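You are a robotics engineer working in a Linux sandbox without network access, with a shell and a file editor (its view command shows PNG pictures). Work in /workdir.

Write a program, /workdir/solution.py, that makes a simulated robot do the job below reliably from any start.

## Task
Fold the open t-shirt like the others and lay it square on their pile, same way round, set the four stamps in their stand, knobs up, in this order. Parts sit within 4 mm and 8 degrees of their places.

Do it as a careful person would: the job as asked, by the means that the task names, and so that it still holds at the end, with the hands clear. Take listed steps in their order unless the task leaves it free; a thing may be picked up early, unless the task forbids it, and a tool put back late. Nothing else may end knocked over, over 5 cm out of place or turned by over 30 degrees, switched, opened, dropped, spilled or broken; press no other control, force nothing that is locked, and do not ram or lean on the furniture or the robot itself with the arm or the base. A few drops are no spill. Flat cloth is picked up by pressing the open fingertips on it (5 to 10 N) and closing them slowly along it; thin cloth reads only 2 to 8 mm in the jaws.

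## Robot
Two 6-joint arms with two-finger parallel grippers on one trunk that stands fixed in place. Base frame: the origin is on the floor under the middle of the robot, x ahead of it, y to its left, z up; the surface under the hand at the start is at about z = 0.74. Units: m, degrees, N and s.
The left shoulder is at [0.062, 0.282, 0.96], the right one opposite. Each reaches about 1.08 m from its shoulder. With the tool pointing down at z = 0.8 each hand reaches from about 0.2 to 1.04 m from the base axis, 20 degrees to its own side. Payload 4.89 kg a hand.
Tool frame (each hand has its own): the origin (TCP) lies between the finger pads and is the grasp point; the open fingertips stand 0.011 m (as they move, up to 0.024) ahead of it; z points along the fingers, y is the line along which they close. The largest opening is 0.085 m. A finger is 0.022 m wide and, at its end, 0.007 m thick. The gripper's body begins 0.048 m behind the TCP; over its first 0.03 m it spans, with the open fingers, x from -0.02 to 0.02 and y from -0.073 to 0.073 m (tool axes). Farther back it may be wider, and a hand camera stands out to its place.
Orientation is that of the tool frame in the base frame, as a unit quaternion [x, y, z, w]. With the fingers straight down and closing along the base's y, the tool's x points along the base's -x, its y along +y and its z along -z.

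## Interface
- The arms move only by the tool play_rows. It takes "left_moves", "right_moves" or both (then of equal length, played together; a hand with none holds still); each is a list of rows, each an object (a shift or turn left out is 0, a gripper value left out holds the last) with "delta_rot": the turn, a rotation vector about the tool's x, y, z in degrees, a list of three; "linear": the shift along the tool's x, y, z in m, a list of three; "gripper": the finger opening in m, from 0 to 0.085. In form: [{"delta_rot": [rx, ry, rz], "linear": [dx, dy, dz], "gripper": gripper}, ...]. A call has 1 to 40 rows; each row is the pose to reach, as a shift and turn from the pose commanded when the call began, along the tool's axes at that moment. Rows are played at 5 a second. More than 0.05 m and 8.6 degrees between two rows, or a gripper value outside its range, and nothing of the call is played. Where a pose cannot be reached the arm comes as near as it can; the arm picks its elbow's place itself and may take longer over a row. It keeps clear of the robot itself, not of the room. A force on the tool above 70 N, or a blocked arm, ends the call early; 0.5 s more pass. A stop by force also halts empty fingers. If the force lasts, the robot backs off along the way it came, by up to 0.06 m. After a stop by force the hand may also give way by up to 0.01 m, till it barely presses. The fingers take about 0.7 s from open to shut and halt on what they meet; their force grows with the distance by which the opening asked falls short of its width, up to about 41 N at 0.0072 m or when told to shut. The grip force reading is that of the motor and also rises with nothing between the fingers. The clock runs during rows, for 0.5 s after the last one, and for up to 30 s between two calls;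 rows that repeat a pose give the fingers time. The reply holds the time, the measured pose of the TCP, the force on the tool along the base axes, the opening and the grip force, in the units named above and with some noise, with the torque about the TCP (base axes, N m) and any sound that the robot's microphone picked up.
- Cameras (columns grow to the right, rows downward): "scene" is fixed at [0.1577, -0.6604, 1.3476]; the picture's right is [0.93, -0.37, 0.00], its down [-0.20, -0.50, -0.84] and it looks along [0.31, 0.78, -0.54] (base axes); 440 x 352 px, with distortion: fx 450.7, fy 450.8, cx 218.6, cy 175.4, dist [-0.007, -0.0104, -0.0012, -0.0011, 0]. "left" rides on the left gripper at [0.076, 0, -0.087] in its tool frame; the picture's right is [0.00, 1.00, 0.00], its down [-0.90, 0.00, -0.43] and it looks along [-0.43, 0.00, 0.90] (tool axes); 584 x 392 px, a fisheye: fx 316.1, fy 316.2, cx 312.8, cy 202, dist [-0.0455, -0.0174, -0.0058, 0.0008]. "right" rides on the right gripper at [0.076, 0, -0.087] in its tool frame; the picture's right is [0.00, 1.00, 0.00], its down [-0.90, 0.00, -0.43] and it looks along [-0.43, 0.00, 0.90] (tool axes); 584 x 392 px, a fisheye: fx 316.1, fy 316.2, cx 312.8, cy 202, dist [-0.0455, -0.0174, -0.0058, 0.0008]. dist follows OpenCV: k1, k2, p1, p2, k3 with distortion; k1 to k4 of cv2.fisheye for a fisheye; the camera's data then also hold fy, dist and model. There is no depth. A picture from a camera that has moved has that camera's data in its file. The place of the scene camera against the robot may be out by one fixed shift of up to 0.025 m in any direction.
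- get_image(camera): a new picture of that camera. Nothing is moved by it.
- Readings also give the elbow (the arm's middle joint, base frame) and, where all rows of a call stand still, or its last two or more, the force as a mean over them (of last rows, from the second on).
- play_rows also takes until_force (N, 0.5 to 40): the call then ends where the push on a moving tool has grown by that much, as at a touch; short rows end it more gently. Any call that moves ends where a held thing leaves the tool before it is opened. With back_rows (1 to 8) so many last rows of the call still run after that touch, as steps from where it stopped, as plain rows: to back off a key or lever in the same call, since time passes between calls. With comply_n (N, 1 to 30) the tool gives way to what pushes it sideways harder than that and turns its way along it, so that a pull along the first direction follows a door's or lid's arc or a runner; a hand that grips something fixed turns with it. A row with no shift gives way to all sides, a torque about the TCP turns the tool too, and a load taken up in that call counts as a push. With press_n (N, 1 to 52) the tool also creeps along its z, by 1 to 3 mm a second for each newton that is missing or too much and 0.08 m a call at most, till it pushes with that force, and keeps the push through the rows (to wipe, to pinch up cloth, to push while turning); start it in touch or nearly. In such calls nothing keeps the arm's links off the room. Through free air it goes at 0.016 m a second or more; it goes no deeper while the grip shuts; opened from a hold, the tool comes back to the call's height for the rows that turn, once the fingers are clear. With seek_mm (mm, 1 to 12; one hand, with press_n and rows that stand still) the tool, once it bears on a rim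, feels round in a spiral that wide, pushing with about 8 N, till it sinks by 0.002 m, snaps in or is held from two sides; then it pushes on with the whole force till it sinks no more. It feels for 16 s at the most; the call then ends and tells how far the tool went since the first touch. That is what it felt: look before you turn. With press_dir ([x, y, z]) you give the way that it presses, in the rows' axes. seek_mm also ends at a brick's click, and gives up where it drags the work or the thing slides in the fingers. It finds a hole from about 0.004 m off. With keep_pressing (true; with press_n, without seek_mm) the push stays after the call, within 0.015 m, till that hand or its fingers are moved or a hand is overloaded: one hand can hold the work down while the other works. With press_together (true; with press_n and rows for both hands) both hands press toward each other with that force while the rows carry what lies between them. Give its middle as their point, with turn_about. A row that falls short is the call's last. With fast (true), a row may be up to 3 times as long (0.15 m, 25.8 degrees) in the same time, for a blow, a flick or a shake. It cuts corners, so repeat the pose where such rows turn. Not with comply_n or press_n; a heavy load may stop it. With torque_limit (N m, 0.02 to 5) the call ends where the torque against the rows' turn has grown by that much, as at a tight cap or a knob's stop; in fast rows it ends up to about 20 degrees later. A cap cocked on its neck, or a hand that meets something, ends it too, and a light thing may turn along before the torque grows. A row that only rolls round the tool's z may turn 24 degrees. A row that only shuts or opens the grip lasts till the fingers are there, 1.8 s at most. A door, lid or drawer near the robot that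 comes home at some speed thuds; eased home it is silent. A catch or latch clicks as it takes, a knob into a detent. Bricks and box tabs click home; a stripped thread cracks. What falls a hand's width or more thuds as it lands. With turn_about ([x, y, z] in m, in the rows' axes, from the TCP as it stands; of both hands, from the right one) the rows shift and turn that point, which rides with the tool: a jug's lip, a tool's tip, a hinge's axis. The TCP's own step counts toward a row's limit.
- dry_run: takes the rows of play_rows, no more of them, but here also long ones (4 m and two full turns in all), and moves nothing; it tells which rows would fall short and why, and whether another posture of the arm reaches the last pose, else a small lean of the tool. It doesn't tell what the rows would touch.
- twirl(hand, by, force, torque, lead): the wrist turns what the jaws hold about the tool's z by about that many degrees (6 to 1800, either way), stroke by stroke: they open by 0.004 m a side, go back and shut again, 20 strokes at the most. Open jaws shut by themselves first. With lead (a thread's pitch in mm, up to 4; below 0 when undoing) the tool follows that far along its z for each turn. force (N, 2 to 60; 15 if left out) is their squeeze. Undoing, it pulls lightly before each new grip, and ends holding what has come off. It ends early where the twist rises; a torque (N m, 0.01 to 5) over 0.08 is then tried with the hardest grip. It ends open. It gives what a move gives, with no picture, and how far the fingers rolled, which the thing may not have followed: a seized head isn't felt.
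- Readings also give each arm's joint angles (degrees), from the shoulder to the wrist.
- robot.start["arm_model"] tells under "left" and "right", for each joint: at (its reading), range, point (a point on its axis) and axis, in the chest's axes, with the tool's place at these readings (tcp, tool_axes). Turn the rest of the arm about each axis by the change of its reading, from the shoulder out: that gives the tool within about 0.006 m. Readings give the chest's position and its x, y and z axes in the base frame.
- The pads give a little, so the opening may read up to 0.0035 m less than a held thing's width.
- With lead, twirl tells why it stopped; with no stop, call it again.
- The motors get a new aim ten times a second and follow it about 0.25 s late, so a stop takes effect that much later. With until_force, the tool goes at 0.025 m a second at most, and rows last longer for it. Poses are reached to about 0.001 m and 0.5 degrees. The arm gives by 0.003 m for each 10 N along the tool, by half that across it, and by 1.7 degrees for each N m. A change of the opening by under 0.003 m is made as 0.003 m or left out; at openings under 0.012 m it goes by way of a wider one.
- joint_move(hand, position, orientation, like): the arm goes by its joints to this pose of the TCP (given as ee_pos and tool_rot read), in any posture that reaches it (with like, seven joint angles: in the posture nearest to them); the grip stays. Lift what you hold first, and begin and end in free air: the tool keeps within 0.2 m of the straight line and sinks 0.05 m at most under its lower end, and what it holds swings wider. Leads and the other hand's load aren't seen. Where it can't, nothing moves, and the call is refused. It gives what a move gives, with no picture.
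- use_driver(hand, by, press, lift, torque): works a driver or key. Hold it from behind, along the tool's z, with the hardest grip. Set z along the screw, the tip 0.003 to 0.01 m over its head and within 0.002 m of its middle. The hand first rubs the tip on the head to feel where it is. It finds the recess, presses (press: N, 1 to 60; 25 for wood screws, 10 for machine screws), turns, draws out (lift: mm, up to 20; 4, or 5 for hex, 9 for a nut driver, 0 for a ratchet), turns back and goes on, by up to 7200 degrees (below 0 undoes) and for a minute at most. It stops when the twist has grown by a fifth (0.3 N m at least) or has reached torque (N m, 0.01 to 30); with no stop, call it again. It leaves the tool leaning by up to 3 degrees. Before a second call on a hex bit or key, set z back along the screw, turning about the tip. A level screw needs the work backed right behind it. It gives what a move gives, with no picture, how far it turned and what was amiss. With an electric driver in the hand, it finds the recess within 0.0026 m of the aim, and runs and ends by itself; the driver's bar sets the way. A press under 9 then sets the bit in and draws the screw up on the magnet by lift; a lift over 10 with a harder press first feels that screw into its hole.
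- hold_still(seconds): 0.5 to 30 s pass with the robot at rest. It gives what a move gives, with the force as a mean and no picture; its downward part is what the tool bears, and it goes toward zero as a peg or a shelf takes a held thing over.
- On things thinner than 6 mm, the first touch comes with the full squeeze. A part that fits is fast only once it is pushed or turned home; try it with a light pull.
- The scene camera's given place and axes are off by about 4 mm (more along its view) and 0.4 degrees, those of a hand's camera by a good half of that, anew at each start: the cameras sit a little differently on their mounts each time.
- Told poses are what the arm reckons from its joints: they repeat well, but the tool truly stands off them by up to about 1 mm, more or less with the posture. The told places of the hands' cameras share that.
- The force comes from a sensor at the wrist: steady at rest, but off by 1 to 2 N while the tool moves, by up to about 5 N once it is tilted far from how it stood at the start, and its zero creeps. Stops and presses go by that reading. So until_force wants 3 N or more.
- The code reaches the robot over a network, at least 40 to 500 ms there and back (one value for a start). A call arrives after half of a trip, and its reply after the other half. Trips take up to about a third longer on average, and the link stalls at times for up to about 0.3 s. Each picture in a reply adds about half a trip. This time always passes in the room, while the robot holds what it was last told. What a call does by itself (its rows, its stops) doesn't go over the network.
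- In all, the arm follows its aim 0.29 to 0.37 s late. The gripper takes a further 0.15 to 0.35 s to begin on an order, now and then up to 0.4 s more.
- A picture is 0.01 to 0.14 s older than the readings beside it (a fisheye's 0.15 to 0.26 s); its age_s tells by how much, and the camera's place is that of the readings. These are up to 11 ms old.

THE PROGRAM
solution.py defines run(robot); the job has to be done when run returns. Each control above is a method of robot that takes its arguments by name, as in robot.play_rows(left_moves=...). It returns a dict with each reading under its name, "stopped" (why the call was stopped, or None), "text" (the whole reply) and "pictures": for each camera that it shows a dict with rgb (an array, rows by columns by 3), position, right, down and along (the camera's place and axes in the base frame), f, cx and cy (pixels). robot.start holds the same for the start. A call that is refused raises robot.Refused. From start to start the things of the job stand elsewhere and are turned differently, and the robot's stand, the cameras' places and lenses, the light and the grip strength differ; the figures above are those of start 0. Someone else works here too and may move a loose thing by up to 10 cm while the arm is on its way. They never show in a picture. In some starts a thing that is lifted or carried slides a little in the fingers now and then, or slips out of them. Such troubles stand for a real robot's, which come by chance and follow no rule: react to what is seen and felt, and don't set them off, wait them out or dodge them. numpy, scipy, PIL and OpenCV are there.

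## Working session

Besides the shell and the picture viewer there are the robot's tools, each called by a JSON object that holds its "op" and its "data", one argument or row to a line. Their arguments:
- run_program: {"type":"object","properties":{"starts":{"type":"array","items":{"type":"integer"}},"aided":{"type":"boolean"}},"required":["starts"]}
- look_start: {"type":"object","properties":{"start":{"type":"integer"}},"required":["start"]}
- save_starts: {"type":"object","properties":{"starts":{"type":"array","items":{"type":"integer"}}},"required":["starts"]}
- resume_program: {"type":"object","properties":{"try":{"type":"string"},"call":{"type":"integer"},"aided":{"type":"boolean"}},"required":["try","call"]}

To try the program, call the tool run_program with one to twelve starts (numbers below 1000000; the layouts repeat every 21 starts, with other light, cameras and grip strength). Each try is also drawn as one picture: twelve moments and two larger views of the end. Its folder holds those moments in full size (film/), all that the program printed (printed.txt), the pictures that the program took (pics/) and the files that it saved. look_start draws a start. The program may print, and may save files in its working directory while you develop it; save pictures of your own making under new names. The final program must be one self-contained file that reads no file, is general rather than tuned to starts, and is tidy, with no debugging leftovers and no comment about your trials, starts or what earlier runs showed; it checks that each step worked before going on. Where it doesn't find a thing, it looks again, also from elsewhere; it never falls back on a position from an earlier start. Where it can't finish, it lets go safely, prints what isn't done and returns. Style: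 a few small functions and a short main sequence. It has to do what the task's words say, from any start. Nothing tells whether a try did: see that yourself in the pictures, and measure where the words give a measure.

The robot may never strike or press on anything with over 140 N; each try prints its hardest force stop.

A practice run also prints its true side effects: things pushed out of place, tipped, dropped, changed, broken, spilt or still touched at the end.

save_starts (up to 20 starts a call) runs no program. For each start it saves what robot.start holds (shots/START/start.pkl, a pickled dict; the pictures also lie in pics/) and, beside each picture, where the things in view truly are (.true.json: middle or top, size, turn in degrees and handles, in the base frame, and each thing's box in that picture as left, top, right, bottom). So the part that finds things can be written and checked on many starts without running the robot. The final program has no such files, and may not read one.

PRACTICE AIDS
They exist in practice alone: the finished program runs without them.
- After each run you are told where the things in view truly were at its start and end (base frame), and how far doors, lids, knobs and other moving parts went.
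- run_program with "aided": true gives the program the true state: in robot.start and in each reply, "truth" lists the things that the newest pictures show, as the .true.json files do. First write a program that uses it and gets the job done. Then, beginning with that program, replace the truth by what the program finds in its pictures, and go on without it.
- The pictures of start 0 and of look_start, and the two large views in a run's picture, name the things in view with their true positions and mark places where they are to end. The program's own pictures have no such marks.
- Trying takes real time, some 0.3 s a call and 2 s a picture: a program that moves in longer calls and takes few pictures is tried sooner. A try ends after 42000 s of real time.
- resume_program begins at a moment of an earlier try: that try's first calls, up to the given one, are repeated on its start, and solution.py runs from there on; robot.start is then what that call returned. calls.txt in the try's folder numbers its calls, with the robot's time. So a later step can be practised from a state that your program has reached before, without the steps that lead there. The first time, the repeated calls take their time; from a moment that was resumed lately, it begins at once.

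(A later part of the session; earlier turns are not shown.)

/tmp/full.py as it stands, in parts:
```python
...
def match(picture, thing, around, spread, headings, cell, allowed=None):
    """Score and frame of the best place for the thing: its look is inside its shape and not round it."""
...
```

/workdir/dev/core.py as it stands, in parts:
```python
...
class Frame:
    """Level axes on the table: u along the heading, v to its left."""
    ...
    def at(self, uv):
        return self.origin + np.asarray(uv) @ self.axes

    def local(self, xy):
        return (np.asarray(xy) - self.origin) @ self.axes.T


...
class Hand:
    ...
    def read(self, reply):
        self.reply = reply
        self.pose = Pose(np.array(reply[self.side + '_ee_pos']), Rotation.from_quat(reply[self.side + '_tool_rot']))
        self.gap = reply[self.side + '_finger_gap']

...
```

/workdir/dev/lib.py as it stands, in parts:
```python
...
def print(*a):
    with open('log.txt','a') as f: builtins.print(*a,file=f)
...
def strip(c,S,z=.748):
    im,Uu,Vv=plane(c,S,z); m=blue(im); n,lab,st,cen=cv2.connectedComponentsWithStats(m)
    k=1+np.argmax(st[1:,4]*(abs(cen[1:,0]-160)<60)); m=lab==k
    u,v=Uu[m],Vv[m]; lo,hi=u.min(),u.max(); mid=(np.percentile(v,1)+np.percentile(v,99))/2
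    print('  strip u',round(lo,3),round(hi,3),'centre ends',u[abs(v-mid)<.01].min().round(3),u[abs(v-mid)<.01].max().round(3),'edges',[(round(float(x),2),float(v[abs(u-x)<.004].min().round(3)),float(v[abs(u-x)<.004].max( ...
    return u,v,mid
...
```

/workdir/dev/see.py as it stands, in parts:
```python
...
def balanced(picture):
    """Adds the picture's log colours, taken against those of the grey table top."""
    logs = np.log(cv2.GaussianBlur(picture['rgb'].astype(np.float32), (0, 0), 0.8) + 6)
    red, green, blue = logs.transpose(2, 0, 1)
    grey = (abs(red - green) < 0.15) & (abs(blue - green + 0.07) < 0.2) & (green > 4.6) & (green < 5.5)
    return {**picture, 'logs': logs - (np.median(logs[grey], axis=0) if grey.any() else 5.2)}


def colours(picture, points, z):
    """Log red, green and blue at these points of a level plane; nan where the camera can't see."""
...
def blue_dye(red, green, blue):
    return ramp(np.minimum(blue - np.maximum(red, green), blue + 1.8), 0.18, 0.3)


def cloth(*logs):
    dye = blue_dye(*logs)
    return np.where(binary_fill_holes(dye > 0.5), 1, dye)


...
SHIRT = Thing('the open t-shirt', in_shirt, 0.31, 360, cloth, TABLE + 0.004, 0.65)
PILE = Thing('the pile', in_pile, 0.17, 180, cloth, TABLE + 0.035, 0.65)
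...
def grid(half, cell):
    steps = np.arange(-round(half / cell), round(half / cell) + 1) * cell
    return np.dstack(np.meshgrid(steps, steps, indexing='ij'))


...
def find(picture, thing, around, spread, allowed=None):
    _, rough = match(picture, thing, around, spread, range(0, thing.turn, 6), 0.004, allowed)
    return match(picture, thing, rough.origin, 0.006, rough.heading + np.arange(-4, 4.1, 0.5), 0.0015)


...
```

View /workdir/out/m.png

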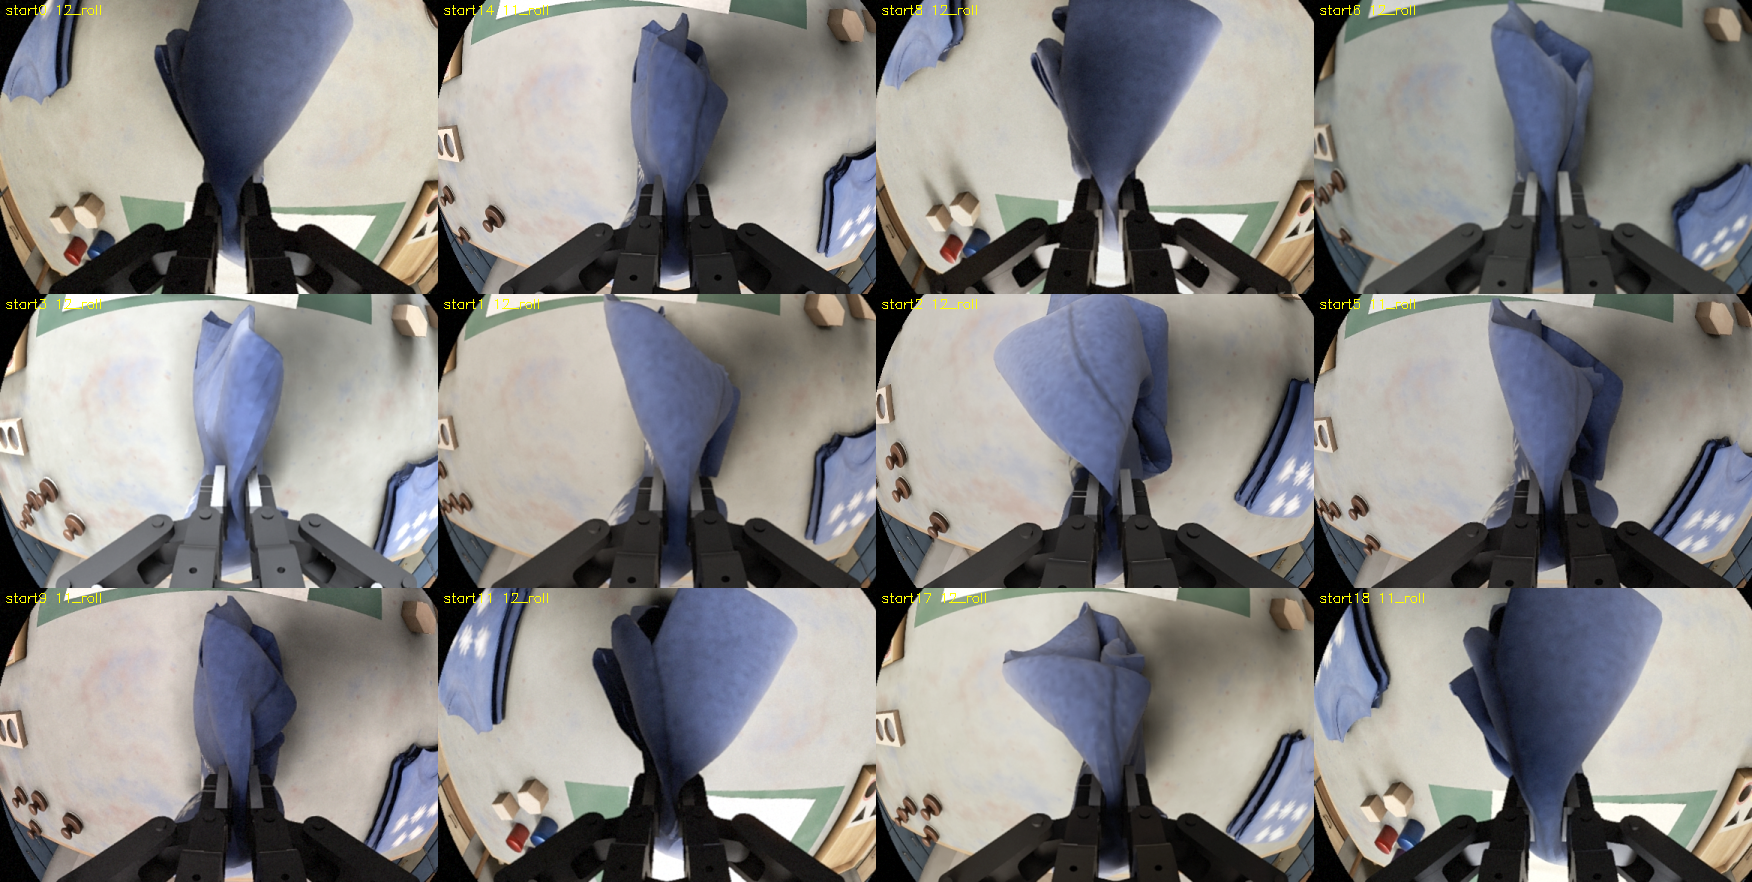

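```bash
cd /workdir; cat > dev/p1.py <<'EOF'
import glob,pickle,sys
exec(open('/workdir/dev/core.py').read()); exec(open('/workdir/dev/see.py').read())
log=lambda *a:None
ims=[]
def square_up(picture, frame, z):
    for _ in range(2):
        field = grid(0.14, 0.001)
        u, v = field.transpose(2, 0, 1)
        inside = (cloth(*colours(picture, frame.at(field), z)) + 1) / 2
        rows = abs(u[:, 0] + 0.0) < 0.07
        left, right = (0.001 * (inside * (v * s > 0)).sum(axis=1)[rows] for s in (1, -1))
        slope, off = np.polyfit(u[rows, 0], (left - right) / 2, 1)
        frame = Frame(frame.at((0, off)), frame.heading + np.degrees(slope))
    cols = abs(v[0]) < 0.06
    ends = [0.001 * (inside * (u * s > 0)).sum(axis=0)[cols] for s in (1, -1)]
    return frame, (left + right).mean(), ends, inside
for f in sorted(glob.glob('/workdir/runs/024_start*/snap*_pile.pkl')):
    c,tr=pickle.load(open(f,'rb')); P=balanced(c)
    ps=sorted([t for t in tr if t['name']=='folded blue t-shirt'],key=lambda t:-t['centre'][2]); t=ps[0]
    T=Frame(t['centre'][:2],t['yaw']+90)
    s,fr=find(P,PILE._replace(z=.775),T.origin+.005,.02)
    fr=Frame(fr.origin,T.heading+(fr.heading-T.heading+90)%180-90)
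    field = grid(0.14, 0.002); logs = colours(P, fr.at(field), .782)
    pe = field[(cloth(*logs) > 0.5) & (blue_dye(*logs) < 0)].mean(axis=0)
    if pe[0]<0: fr=Frame(fr.origin,fr.heading+180); T=Frame(T.origin,T.heading+180)
    f2,w,ends,ins=square_up(P,fr,.775)
    fold=np.median(ends[0]); 
    print(f.split('/')[-2],'tmpl',T.local(fr.origin).round(4),round(fr.heading-T.heading,1),'| line',T.local(f2.origin).round(4),round(f2.heading-T.heading,1),'w',w.round(3),'fold',(T.local(f2.at((fold,0)))[0]).round(4),'collar',T.local(f2.at((-ends[1].max(),0)))[0].round(4),'print',pe.round(3),'lower',[ (T.local(q['centre'][:2]).round(3),q['yaw']-t['yaw']) for q in ps[1:]], t.get('size'))
    im=np.exp(colours(P,T.at(grid(.14,.001)),.775).transpose(1,2,0))*170; im=np.nan_to_num(im).clip(0,255).astype(np.uint8).copy()
    cv2.rectangle(im,(140-94,140-114),(140+95,140+115),(255,255,0),1); ims.append(im)
cv2.imwrite('/workdir/out/m.png',np.vstack([np.hstack(ims[:6]),np.hstack(ims[6:12])])[...,::-1])
EOF
python3 dev/p1.py
```

```text
024_start0 tmpl [0.0029 0.0009] -3.0 | line [0.0029 0.0017] 0.8 w 0.176 fold 0.1112 collar -0.1053 print [-0.046 -0.003] lower [(array([0.001, 0.003]), -2.0)] [0.189, 0.229, 0.021]
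024_start1 tmpl [-0.001   0.0035] 0.0 | line [-0.001   0.0012] 0.2 w 0.176 fold 0.1072 collar -0.1097 print [-0.046  0.003] lower [(array([-0.   , -0.007]), -3.0)] [0.189, 0.229, 0.021]
024_start11 tmpl [0.002  0.0081] 1.0 | line [0.0021 0.0033] 0.9 w 0.174 fold 0.1083 collar -0.1072 print [-0.022  0.006] lower [(array([ 0.004, -0.004]), -2.0)] [0.189, 0.229, 0.021]
024_start14 tmpl [0.0031 0.0009] 4.5 | line [0.0031 0.0008] 0.5 w 0.174 fold 0.1102 collar -0.1041 print [-0.045  0.004] lower [(array([ 0.001, -0.004]), -2.0)] [0.189, 0.229, 0.021]
024_start17 tmpl [0.0076 0.0069] 1.0 | line [0.0077 0.0011] -0.6 w 0.174 fold 0.1101 collar -0.1036 print [-0.041  0.008] lower [(array([ 0.002, -0.001]), -3.0)] [0.189, 0.229, 0.021]
024_start18 tmpl [0.0032 0.0035] 0.5 | line [ 0.0032 -0.0019] 0.4 w 0.177 fold 0.111 collar -0.1071 print [-0.045  0.007] lower [(array([ 0.002, -0.002]), -2.0)] [0.189, 0.229, 0.021]
024_start2 tmpl [ 0.0013 -0.0012] 2.5 | line [ 0.0014 -0.0039] 0.7 w 0.179 fold 0.1086 collar -0.1161 print [-0.044  0.005] lower [(array([ 0.002, -0.001]), -2.0)] [0.189, 0.229, 0.021]
024_start3 tmpl [-0.001   0.0035] 1.0 | line [-0.001  -0.0011] 0.2 w 0.176 fold 0.1067 collar -0.1108 print [-0.046  0.006] lower [(array([-0.   , -0.008]), -3.0)] [0.189, 0.229, 0.021]
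024_start5 tmpl [0.0042 0.0037] 1.5 | line [ 0.0043 -0.0011] -0.0 w 0.177 fold 0.1098 collar -0.1112 print [-0.043  0.007] lower [(array([ 0.003, -0.002]), -3.0)] [0.189, 0.229, 0.021]
024_start6 tmpl [ 0.0022 -0.0034] -2.5 | line [0.0024 0.0001] 0.9 w 0.178 fold 0.1089 collar -0.1153 print [-0.044 -0.005] lower [(array([ 0.004, -0.   ]), -2.0)] [0.189, 0.229, 0.021]
024_start8 tmpl [0.0023 0.0042] 0.5 | line [ 0.0023 -0.0016] 0.4 w 0.174 fold 0.1113 collar -0.1031 print [-0.026  0.007] lower [(array([-0.002, -0.009]), -3.0)] [0.189, 0.229, 0.021]
024_start9 tmpl [-0.0001  0.0025] 0.0 | line [-0.0001  0.0029] -0.3 w 0.175 fold 0.0816 collar -0.1121 print [-0.024  0.001] lower [(array([-0.001, -0.008]), -3.0)] [0.189, 0.229, 0.021]
```

View /workdir/out/m.png

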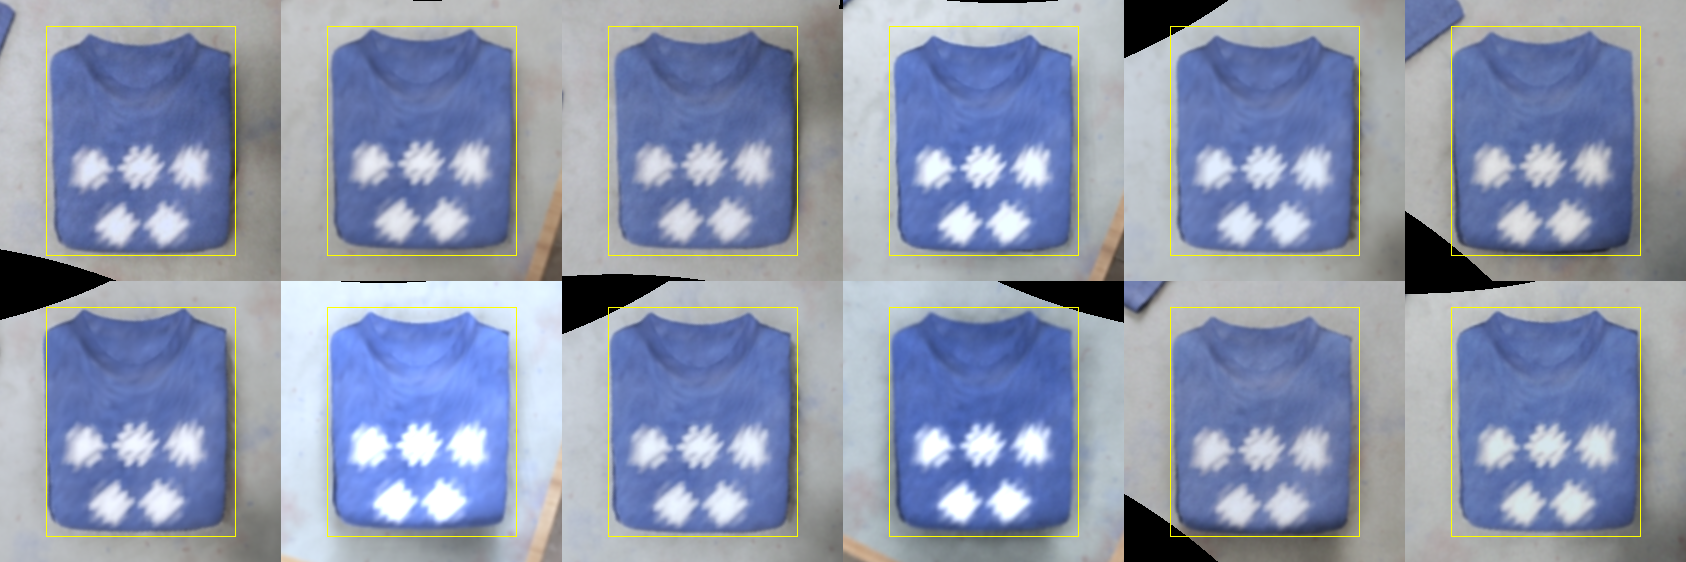

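```bash
cd /workdir; cat > dev/p2.py <<'EOF'
import glob,pickle,sys
exec(open('/workdir/dev/core.py').read()); exec(open('/workdir/dev/see.py').read())
log=lambda *a:None
for hu,hv in((.105,.088),(.1,.087)):
  PILE=PILE._replace(shape=lambda u,v:(abs(u)<hu)&(abs(v)<hv))
  for f in sorted(glob.glob('/workdir/runs/024_start*/snap*_pile.pkl')):
    c,tr=pickle.load(open(f,'rb')); P=balanced(c)
    ps=sorted([t for t in tr if t['name']=='folded blue t-shirt'],key=lambda t:-t['centre'][2]); t=ps[0]
    T=Frame(t['centre'][:2],t['yaw']+90)
    s,fr=find(P,PILE._replace(z=.775),T.origin+.005,.02)
    fr=Frame(fr.origin,T.heading+(fr.heading-T.heading+90)%180-90)
    d=[blue_dye(*colours(P,fr.at(grid(.04,.002)+(u,0)),.782)).mean() for u in(-.05,.05)]
    if d[0]<d[1]: fr=Frame(fr.origin,fr.heading+180); T=Frame(T.origin,T.heading+180)
    print(f.split('/')[-2],round(s,2),T.local(fr.origin).round(4),round(fr.heading-T.heading,1),np.round(d,2))
EOF
python3 dev/p2.py; for s in 5 17 18 3 9 1 11; do echo == $s; grep -E "reach|SHORT|DRY|^pile" runs/024_start$s/log.txt | cut -c1-260; done
```

```text
024_start0 0.91 [0.0054 0.0013] 0.0 [-0.1  1. ]
024_start1 0.92 [0.0032 0.0016] 0.0 [-0.12  1.  ]
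024_start11 0.86 [0.0019 0.0038] 1.0 [-0.16  1.  ]
024_start14 0.94 [0.0059 0.0014] 1.0 [-0.03  1.  ]
024_start17 0.93 [0.0064 0.001 ] -0.5 [-0.12  1.  ]
024_start18 0.9 [ 0.0052 -0.0018] 0.5 [-0.16  1.  ]
024_start2 0.88 [ 0.0034 -0.0038] -0.5 [-0.07  1.  ]
024_start3 0.93 [ 0.0022 -0.0012] 0.0 [0.04 1.  ]
024_start5 0.91 [ 0.0056 -0.0016] 0.0 [-0.09  1.  ]
024_start6 0.91 [0.0043 0.0006] 0.5 [0.08 1.  ]
024_start8 0.91 [ 0.007  -0.0007] 1.0 [-0.23  0.98]
024_start9 0.84 [0.004 0.003] 0.0 [-0.16  1.  ]
024_start0 0.82 [0.0069 0.0015] 0.0 [-0.1  1. ]
024_start1 0.83 [0.0032 0.0016] -0.5 [-0.12  1.  ]
024_start11 0.81 [0.0038 0.0029] 1.0 [-0.17  1.  ]
024_start14 0.88 [0.0069 0.001 ] 0.5 [-0.03  1.  ]
024_start17 0.89 [0.0074 0.0012] -0.5 [-0.12  1.  ]
024_start18 0.8 [ 0.0057 -0.002 ] 0.5 [-0.16  1.  ]
024_start2 0.75 [ 0.0043 -0.0031] -1.0 [-0.07  1.  ]
024_start3 0.84 [ 0.0032 -0.0015] 0.5 [0.04 1.  ]
024_start5 0.81 [ 0.0052 -0.0002] -1.0 [-0.09  1.  ]
024_start6 0.81 [0.0043 0.0006] 0.5 [0.08 1.  ]
024_start8 0.86 [ 0.0085 -0.001 ] 0.5 [-0.23  0.98]
024_start9 0.73 [-0.0158 -0.0048] -89.5 [0.5  0.68]
== 5
pile [0.773 0.59 ] 345.0 [0.7741 0.5885] 164.5
  reach [0.7741 0.6135] 345 [-15.5291 -57.9555] [-14.235  -53.1259]
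SHORT 0.029 0.2 [0.7925 0.6819 0.8137] t: 128.5 left hand out of reach, approached as far as the arm can: row 2 (row 2: joint 3 at its end (1 is at the shoulder); short by 0.007 m and 0.0 degrees) left joints allow a turn about the tool's z of: [100.0, -240.0]
SHORT 0.059 0.4 [0.8025 0.7148 0.8501] t: 130.5 left hand out of reach, approached as far as the arm can: row 5 (row 5: joint 3 at its end (1 is at the shoulder); short by 0.006 m and 0.0 degrees) left joints allow a turn about the tool's z of: [100.0, -240.0]
== 17
pile [0.776 0.65 ] 347.0 [0.7776 0.6466] 163.0
  reach [0.771  0.6504] 347 [-13.4971 -58.4622] [-11.2476 -48.7185]
  reach [0.778  0.6808] 347 [-13.4971 -58.4622] [-10.1228 -43.8467]
  reach [0.7808 0.693 ] 347 [-13.4971 -58.4622] [-10.1228 -43.8467]
SHORT 0.0419 0.1 [0.797  0.7633 0.8341] t: 145.1 left hand out of reach, approached as far as the arm can: row 6 (row 6: joint 3 at its end (1 is at the shoulder); short by 0.006 m and 0.0 degrees) left joints allow a turn about the tool's z of: [110.0, -230.0
== 18
pile [ 0.834 -0.637] 204.0 [ 0.8314 -0.641 ] 24.5
  reach [ 0.7584 -0.2515] 93 [-54.9246  -2.8785] [-12.8806   2.0785]
  reach [ 0.8467 -0.2469] 93 [-59.9178  -3.1402] [-15.3093   1.6533]
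  reach [ 0.9174 -0.2432] 93 [-59.9178  -3.1402] [-5.474   3.4789]
  reach [ 0.9528 -0.2413] 93 [-54.9246  -2.8785] [1.9544 4.4476]
  reach [ 0.8947 -0.2023] -27 [  2.8785 -54.9246] [  7.7167 -53.6629]
  reach [ 0.897  -0.1521] 3 [  3.0355 -57.9205] [  1.2037 -22.9685]
  reach [ 0.9003 -0.2143] 3 [  2.3609 -45.0493] [  2.0993 -40.0561]
  reach [ 0.8087 -0.5679] 384 [-20.3368  45.6773] [-16.2695  36.5418]
  reach [ 0.8268 -0.6085] 384 [-24.4042  54.8127] [-12.2021  27.4064]
  reach [ 0.839  -0.6359] 384 [-24.4042  54.8127] [-10.1684  22.8386]
  reach [ 0.8439 -0.6468] 384 [-24.4042  54.8127] [-10.1684  22.8386]
SHORT 0.035 0.3 [ 0.8722 -0.7105  0.8182] t: 118.5 right hand out of reach, approached as far as the arm can: row 2 (row 2: joint 3 at its end (1 is at the shoulder); short by 0.015 m and 0.0 degrees) right joints allow a turn about the tool's z of: [230.0, -1
SHORT 0.0512 0.2 [ 0.8787 -0.7292  0.8444] t: 120.4 right hand out of reach, approached as far as the arm can: row 6 (row 6: joint 3 at its end (1 is at the shoulder); short by 0.016 m and 0.0 degrees) right joints allow a turn about the tool's z of: [230.0, -
== 3
pile [0.791 0.684] 377.0 [0.7896 0.685 ] 18.0
== 9
pile [0.776 0.655] 368.0 [0.7756 0.659 ] 8.0
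== 1
pile [0.746 0.638] 378.0 [0.7436 0.641 ] 18.0
== 11
pile [ 0.524 -0.636] 161.0 [ 0.5204 -0.6435] 162.0
```

```bash
cd /workdir; grep -l "left the" runs/0*/log.txt runs/0*/printed.txt 2>/dev/null | wc -l; grep -h -o -E "stopped[^.]{0,120}|held thing[^.]{0,100}" runs/0*/log.txt | sort | uniq -c | sort -rn | head; echo; python3 - <<'EOF'
import glob,re
n=0
for f in sorted(glob.glob('/workdir/runs/0*/log.txt')):
    L=open(f).read().split('\n'); last=None
    for l in L:
        m=re.match(r'(pinch|over|fold grip|hang|laid) .*gap (\S+) gf \S+ (.*)',l)
        if m:
            g=float(m[2])
            if m[1] in('pinch','fold grip'): last=g
            elif last:
                n+=1
                if last>.0026 and g<.6*last or m[3]!='None': print(f.split('/')[-2],m[1],last,g,m[3][:80])
print(n)
EOF
```

```text
6
    100 stopped in row 3 (left hand): the force on the tool changed by as much as was asked; the commanded pose now lies on the row's l
     48 stopped in row 3 (right hand): the force on the tool changed by as much as was asked; the commanded pose now lies on the row's 
     45 stopped in row 2 (left hand): the force on the tool changed by as much as was asked; the commanded pose now lies on the row's l
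     40 stopped in row 2 (right hand): the force on the tool changed by as much as was asked; the commanded pose now lies on the row's 
     29 stopped in row 1 (right hand): the force on the tool changed by as much as was asked; the commanded pose now lies on the row's 
     26 stopped in row 1 (left hand): the force on the tool changed by as much as was asked; the commanded pose now lies on the row's l
      7 stopped': None, 'text': 'every row is in reach', 'every row is in reach': '', 'truth': [{'name': 'blue t-shirt', 'centre': [0
      7 stopped in row 2 (right hand): the held thing left the tool; the commanded pose is now the measured one
      4 stopped': None, 'text': 'left hand would fall short: row 2, 3 (row 2: joint 3 at its end (1 is at the shoulder); short by 0
      3 stopped']}")

007_start14 hang 0.0024 0.0067 None pics []
007_start14 laid 0.0024 0.0067 None pics []
007_start17 hang 0.0037 0.0039 None pics []
007_start17 laid 0.0037 0.0039 None pics []
007_start19 hang 0.0066 0.0055 None pics []
007_start19 laid 0.0066 0.0055 None pics []
007_start24 hang 0.002 0.0035 None pics []
007_start24 laid 0.002 0.004 None pics []
007_start3 hang 0.0085 0.0068 None pics []
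007_start3 laid 0.0085 0.0068 None pics []
012_start0 over 0.0073 0.0035 None
012_start8 over 0.0012 0.0 stopped in row 6 (right hand): the held thing left the tool; the commanded pose 
014_start11 over 0.0054 0.0027 None
014_start11 hang 0.0048 0.0017 None
014_start11 laid 0.0048 0.0017 None
014_start14 over 0.0057 0.0032 None
014_start17 over 0.006 0.0032 None
014_start17 over 0.0085 0.0 stopped in row 4 (left hand): the held thing left the tool; the commanded pose i
014_start4 hang 0.0081 0.0045 None
014_start4 laid 0.0081 0.0045 None
014_start9 over 0.0044 0.0023 None
016_start0 over 0.0049 0.0028 None
016_start14 hang 0.0065 0.0035 None
016_start14 laid 0.0065 0.0035 None
016_start17 hang 0.0085 0.0044 None
016_start17 laid 0.0085 0.0044 None
016_start2 over 0.0063 0.0036 None
016_start3 hang 0.0049 0.0029 None
016_start3 laid 0.0049 0.0029 None
016_start5 over 0.0076 0.0032 None
016_start8 over 0.0056 0.0024 None
016_start8 hang 0.0064 0.0036 None
016_start8 laid 0.0064 0.0036 None
017_start11 over 0.0068 0.0024 None
017_start17 over 0.0064 0.0037 None
017_start4 laid 0.0081 0.0063 stopped in row 15 (left hand): the arm was blocked; the commanded pose is now th
017_start9 over 0.004 0.0023 None
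017_start9 laid 0.0048 0.0048 stopped in row 16 (left hand): the arm was blocked; the commanded pose is now th
020_start17 hang 0.0071 0.0039 None
020_start17 laid 0.0071 0.0039 None
021_start5 over 0.0061 0.0032 None
021_start9 over 0.0061 0.0032 None
021_start9 over 0.0071 0.004 None
022_start17 over 0.006 0.0032 None
024_start18 over 0.0027 0.0015 None
024_start2 over 0.005 0.0026 None
024_start9 over 0.0053 0.0027 None
642
```

```bash
cd /workdir; grep -h "^pile" runs/021_start*/log.txt runs/023_start*/log.txt | cut -c1-75 | awk '{print $(NF-2),$(NF-1),$NF}' | head -30; grep -h "^touch" runs/021_start*/log.txt runs/023_start*/log.txt | cut -c1-100 | head -30; cat > dev/p3.py <<'EOF'
import glob,pickle,sys,re
exec(open('/workdir/dev/core.py').read()); exec(open('/workdir/dev/see.py').read())
for d in sorted(glob.glob('/workdir/runs/024_start*')):
    m=re.search(r'^SHIRT \[\s*(\S+)\s+(\S+)\s*\] (\S+)',open(d+'/log.txt').read(),re.M); F=Frame([float(m[1]),float(m[2].strip(']'))],float(m[3]))
    c,tr=pickle.load(open(d+'/snap01_look.pkl','rb')); P=balanced(c); field=grid(.32,.002)
    r=[]
    for z in (.744,.748):
        m=cloth(*colours(P,F.at(field),z))>0; p=field[m]; r.append(p[abs(p[:,1])<.02,0].min().round(3))
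    t=[t for t in tr if t['name']=='blue t-shirt'][0]
    print(d[-8:],r,F.local(np.array(t['own_corners'])[:2,:2]).round(3).tolist(),F.local(c['position'][:2]).round(3))
EOF
python3 dev/p3.py
```

```text
0.047531589023612 0.782 []
0.04586411365040149 0.7818999999999999 []
0.022860860860860862 0.7825 []
0.044586402266288946 0.7817999999999999 []
-0.04078933680104031 0.7821 []
-0.043826035502958584 0.7786 []
-0.044236048749198204 0.7817999999999999 []
0.04616964980544747 0.7825 []
-0.042675745784695206 0.7822 []
0.043295546558704455 0.7818999999999999 []
-0.04664567830566686 0.7814 []
0.04596748946417821 0.7827999999999999 []
0.7777 [{'centre': [0.465
[{'centre': [0.746, 0.
0.779 [{'centre': [0.524,
[{'centre': [0.759, 0.
0.7822 [{'centre': [0.776,
0.7817 [{'centre': [0.834,
0.7813 [{'centre': [0.739,
0.045942546583850934 0.7828999999999999 [{'centre
[{'centre': [0.773, 0
[{'centre': [0.801, 0
0.7793 [{'centre': [0.437,
[{'centre': [0.776, 0.6
touch t 24.1 p [0.4623, -0.6224, 0.805] F [-0.3, 0.3, -0.2] gap 0.0 gf 33.3 stopped in row 3 (right 
touch t 23.8 p [0.7433, 0.6423, 0.8049] F [-0.6, 0.6, 0.1] gap 0.0 gf 28.1 stopped in row 3 (left ha
touch t 26.0 p [0.5203, -0.643, 0.8055] F [-0.1, 0.1, 0.5] gap 0.0 gf 16.9 stopped in row 3 (right h
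touch t 26.2 p [0.7594, 0.6797, 0.8048] F [0.2, -0.2, 0.5] gap 0.0 gf 22.6 stopped in row 3 (left ha
touch t 28.3 p [0.7776, 0.6467, 0.8051] F [0.0, -0.1, -0.5] gap 0.0 gf 22.3 stopped in row 3 (left h
touch t 23.9 p [0.8317, -0.6408, 0.8016] F [-0.5, -0.1, 2.5] gap 0.0 gf 22.3 stopped in row 3 (right
touch t 23.7 p [0.7402, 0.5306, 0.8048] F [-0.3, 0.5, 0.6] gap 0.0 gf 30.4 stopped in row 3 (left ha
touch t 28.4 p [0.7896, 0.6861, 0.8055] F [0.4, 0.0, 0.2] gap 0.0 gf 25.8 stopped in row 3 (left han
touch t 28.2 p [0.7743, 0.5889, 0.8052] F [-0.2, 0.3, 0.1] gap 0.0 gf 26.9 stopped in row 3 (left ha
touch t 27.0 p [0.8047, 0.4964, 0.8049] F [-0.3, 0.4, -0.2] gap 0.0 gf 17.6 stopped in row 3 (left h
touch t 25.8 p [0.4339, -0.6145, 0.8044] F [-0.1, 0.2, 1.1] gap 0.0 gf 16.9 stopped in row 3 (right 
touch t 24.0 p [0.7758, 0.6604, 0.8058] F [0.2, -0.1, -0.2] gap 0.0 gf 23.3 stopped in row 3 (left h
touch t 25.3 p [0.4631, -0.6208, 0.8007] F [-1.0, 1.1, 5.6] gap 0.0 gf 31.3 stopped in row 3 (right 
touch t 25.5 p [0.7442, 0.6431, 0.8046] F [0.1, 0.4, 0.7] gap 0.0 gf 26.8 stopped in row 3 (left han
touch t 27.4 p [0.5211, -0.6425, 0.802] F [-0.1, -0.2, 3.8] gap 0.0 gf 11.5 stopped in row 3 (right 
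touch t 26.2 p [0.7617, 0.6781, 0.8052] F [-0.1, 0.0, -0.3] gap 0.0 gf 22.6 stopped in row 3 (left h
touch t 29.2 p [0.7778, 0.6469, 0.8052] F [0.3, -0.6, -0.5] gap 0.0 gf 19.2 stopped in row 3 (left h
touch t 24.6 p [0.8316, -0.6414, 0.8047] F [-0.7, 0.4, 1.2] gap 0.0 gf 26.0 stopped in row 3 (right 
touch t 24.9 p [0.7401, 0.5298, 0.8043] F [-0.2, 0.9, 0.8] gap 0.0 gf 30.4 stopped in row 3 (left ha
touch t 29.3 p [0.7892, 0.6848, 0.8059] F [0.2, -0.1, 0.0] gap 0.0 gf 25.9 stopped in row 3 (left ha
touch t 28.5 p [0.7744, 0.5888, 0.8053] F [0.0, 0.6, 0.0] gap 0.0 gf 27.2 stopped in row 3 (left han
touch t 27.8 p [0.8055, 0.4964, 0.8047] F [-0.4, -0.3, 0.2] gap 0.0 gf 17.9 stopped in row 3 (left h
touch t 27.4 p [0.4336, -0.6139, 0.8023] F [-1.1, 2.0, 3.5] gap 0.0 gf 16.9 stopped in row 3 (right 
touch t 24.9 p [0.7756, 0.6617, 0.8062] F [-0.1, -0.1, -0.1] gap 0.0 gf 23.7 stopped in row 3 (left 
4_start0 [np.float64(-0.17), np.float64(-0.168)] [[-0.222, -0.163], [-0.222, 0.17]] [-0.002  0.002]
4_start1 [np.float64(-0.22), np.float64(-0.218)] [[-0.221, -0.166], [-0.222, 0.167]] [ 0.003 -0.002]
_start11 [np.float64(-0.168), np.float64(-0.166)] [[-0.223, -0.164], [-0.222, 0.169]] [0.001 0.002]
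_start14 [np.float64(-0.22), np.float64(-0.216)] [[-0.219, -0.166], [-0.219, 0.166]] [0.003 0.001]
_start17 [np.float64(-0.218), np.float64(-0.216)] [[-0.216, -0.17], [-0.219, 0.162]] [ 0.012 -0.012]
_start18 [np.float64(-0.174), np.float64(-0.172)] [[-0.223, -0.167], [-0.223, 0.165]] [-0.014 -0.006]
4_start2 [np.float64(-0.22), np.float64(-0.218)] [[-0.22, -0.168], [-0.22, 0.165]] [ 0.007 -0.017]
4_start3 [np.float64(-0.22), np.float64(-0.218)] [[-0.222, -0.167], [-0.222, 0.165]] [ 0.003 -0.   ]
4_start5 [np.float64(-0.22), np.float64(-0.218)] [[-0.22, -0.168], [-0.221, 0.164]] [ 0.003 -0.008]
4_start6 [np.float64(-0.22), np.float64(-0.216)] [[-0.22, -0.167], [-0.221, 0.166]] [ 0.035 -0.018]
4_start8 [np.float64(-0.172), np.float64(-0.17)] [[-0.218, -0.164], [-0.218, 0.169]] [-0.003 -0.   ]
4_start9 [np.float64(-0.22), np.float64(-0.218)] [[-0.217, -0.163], [-0.217, 0.17]] [0.004 0.001]
```

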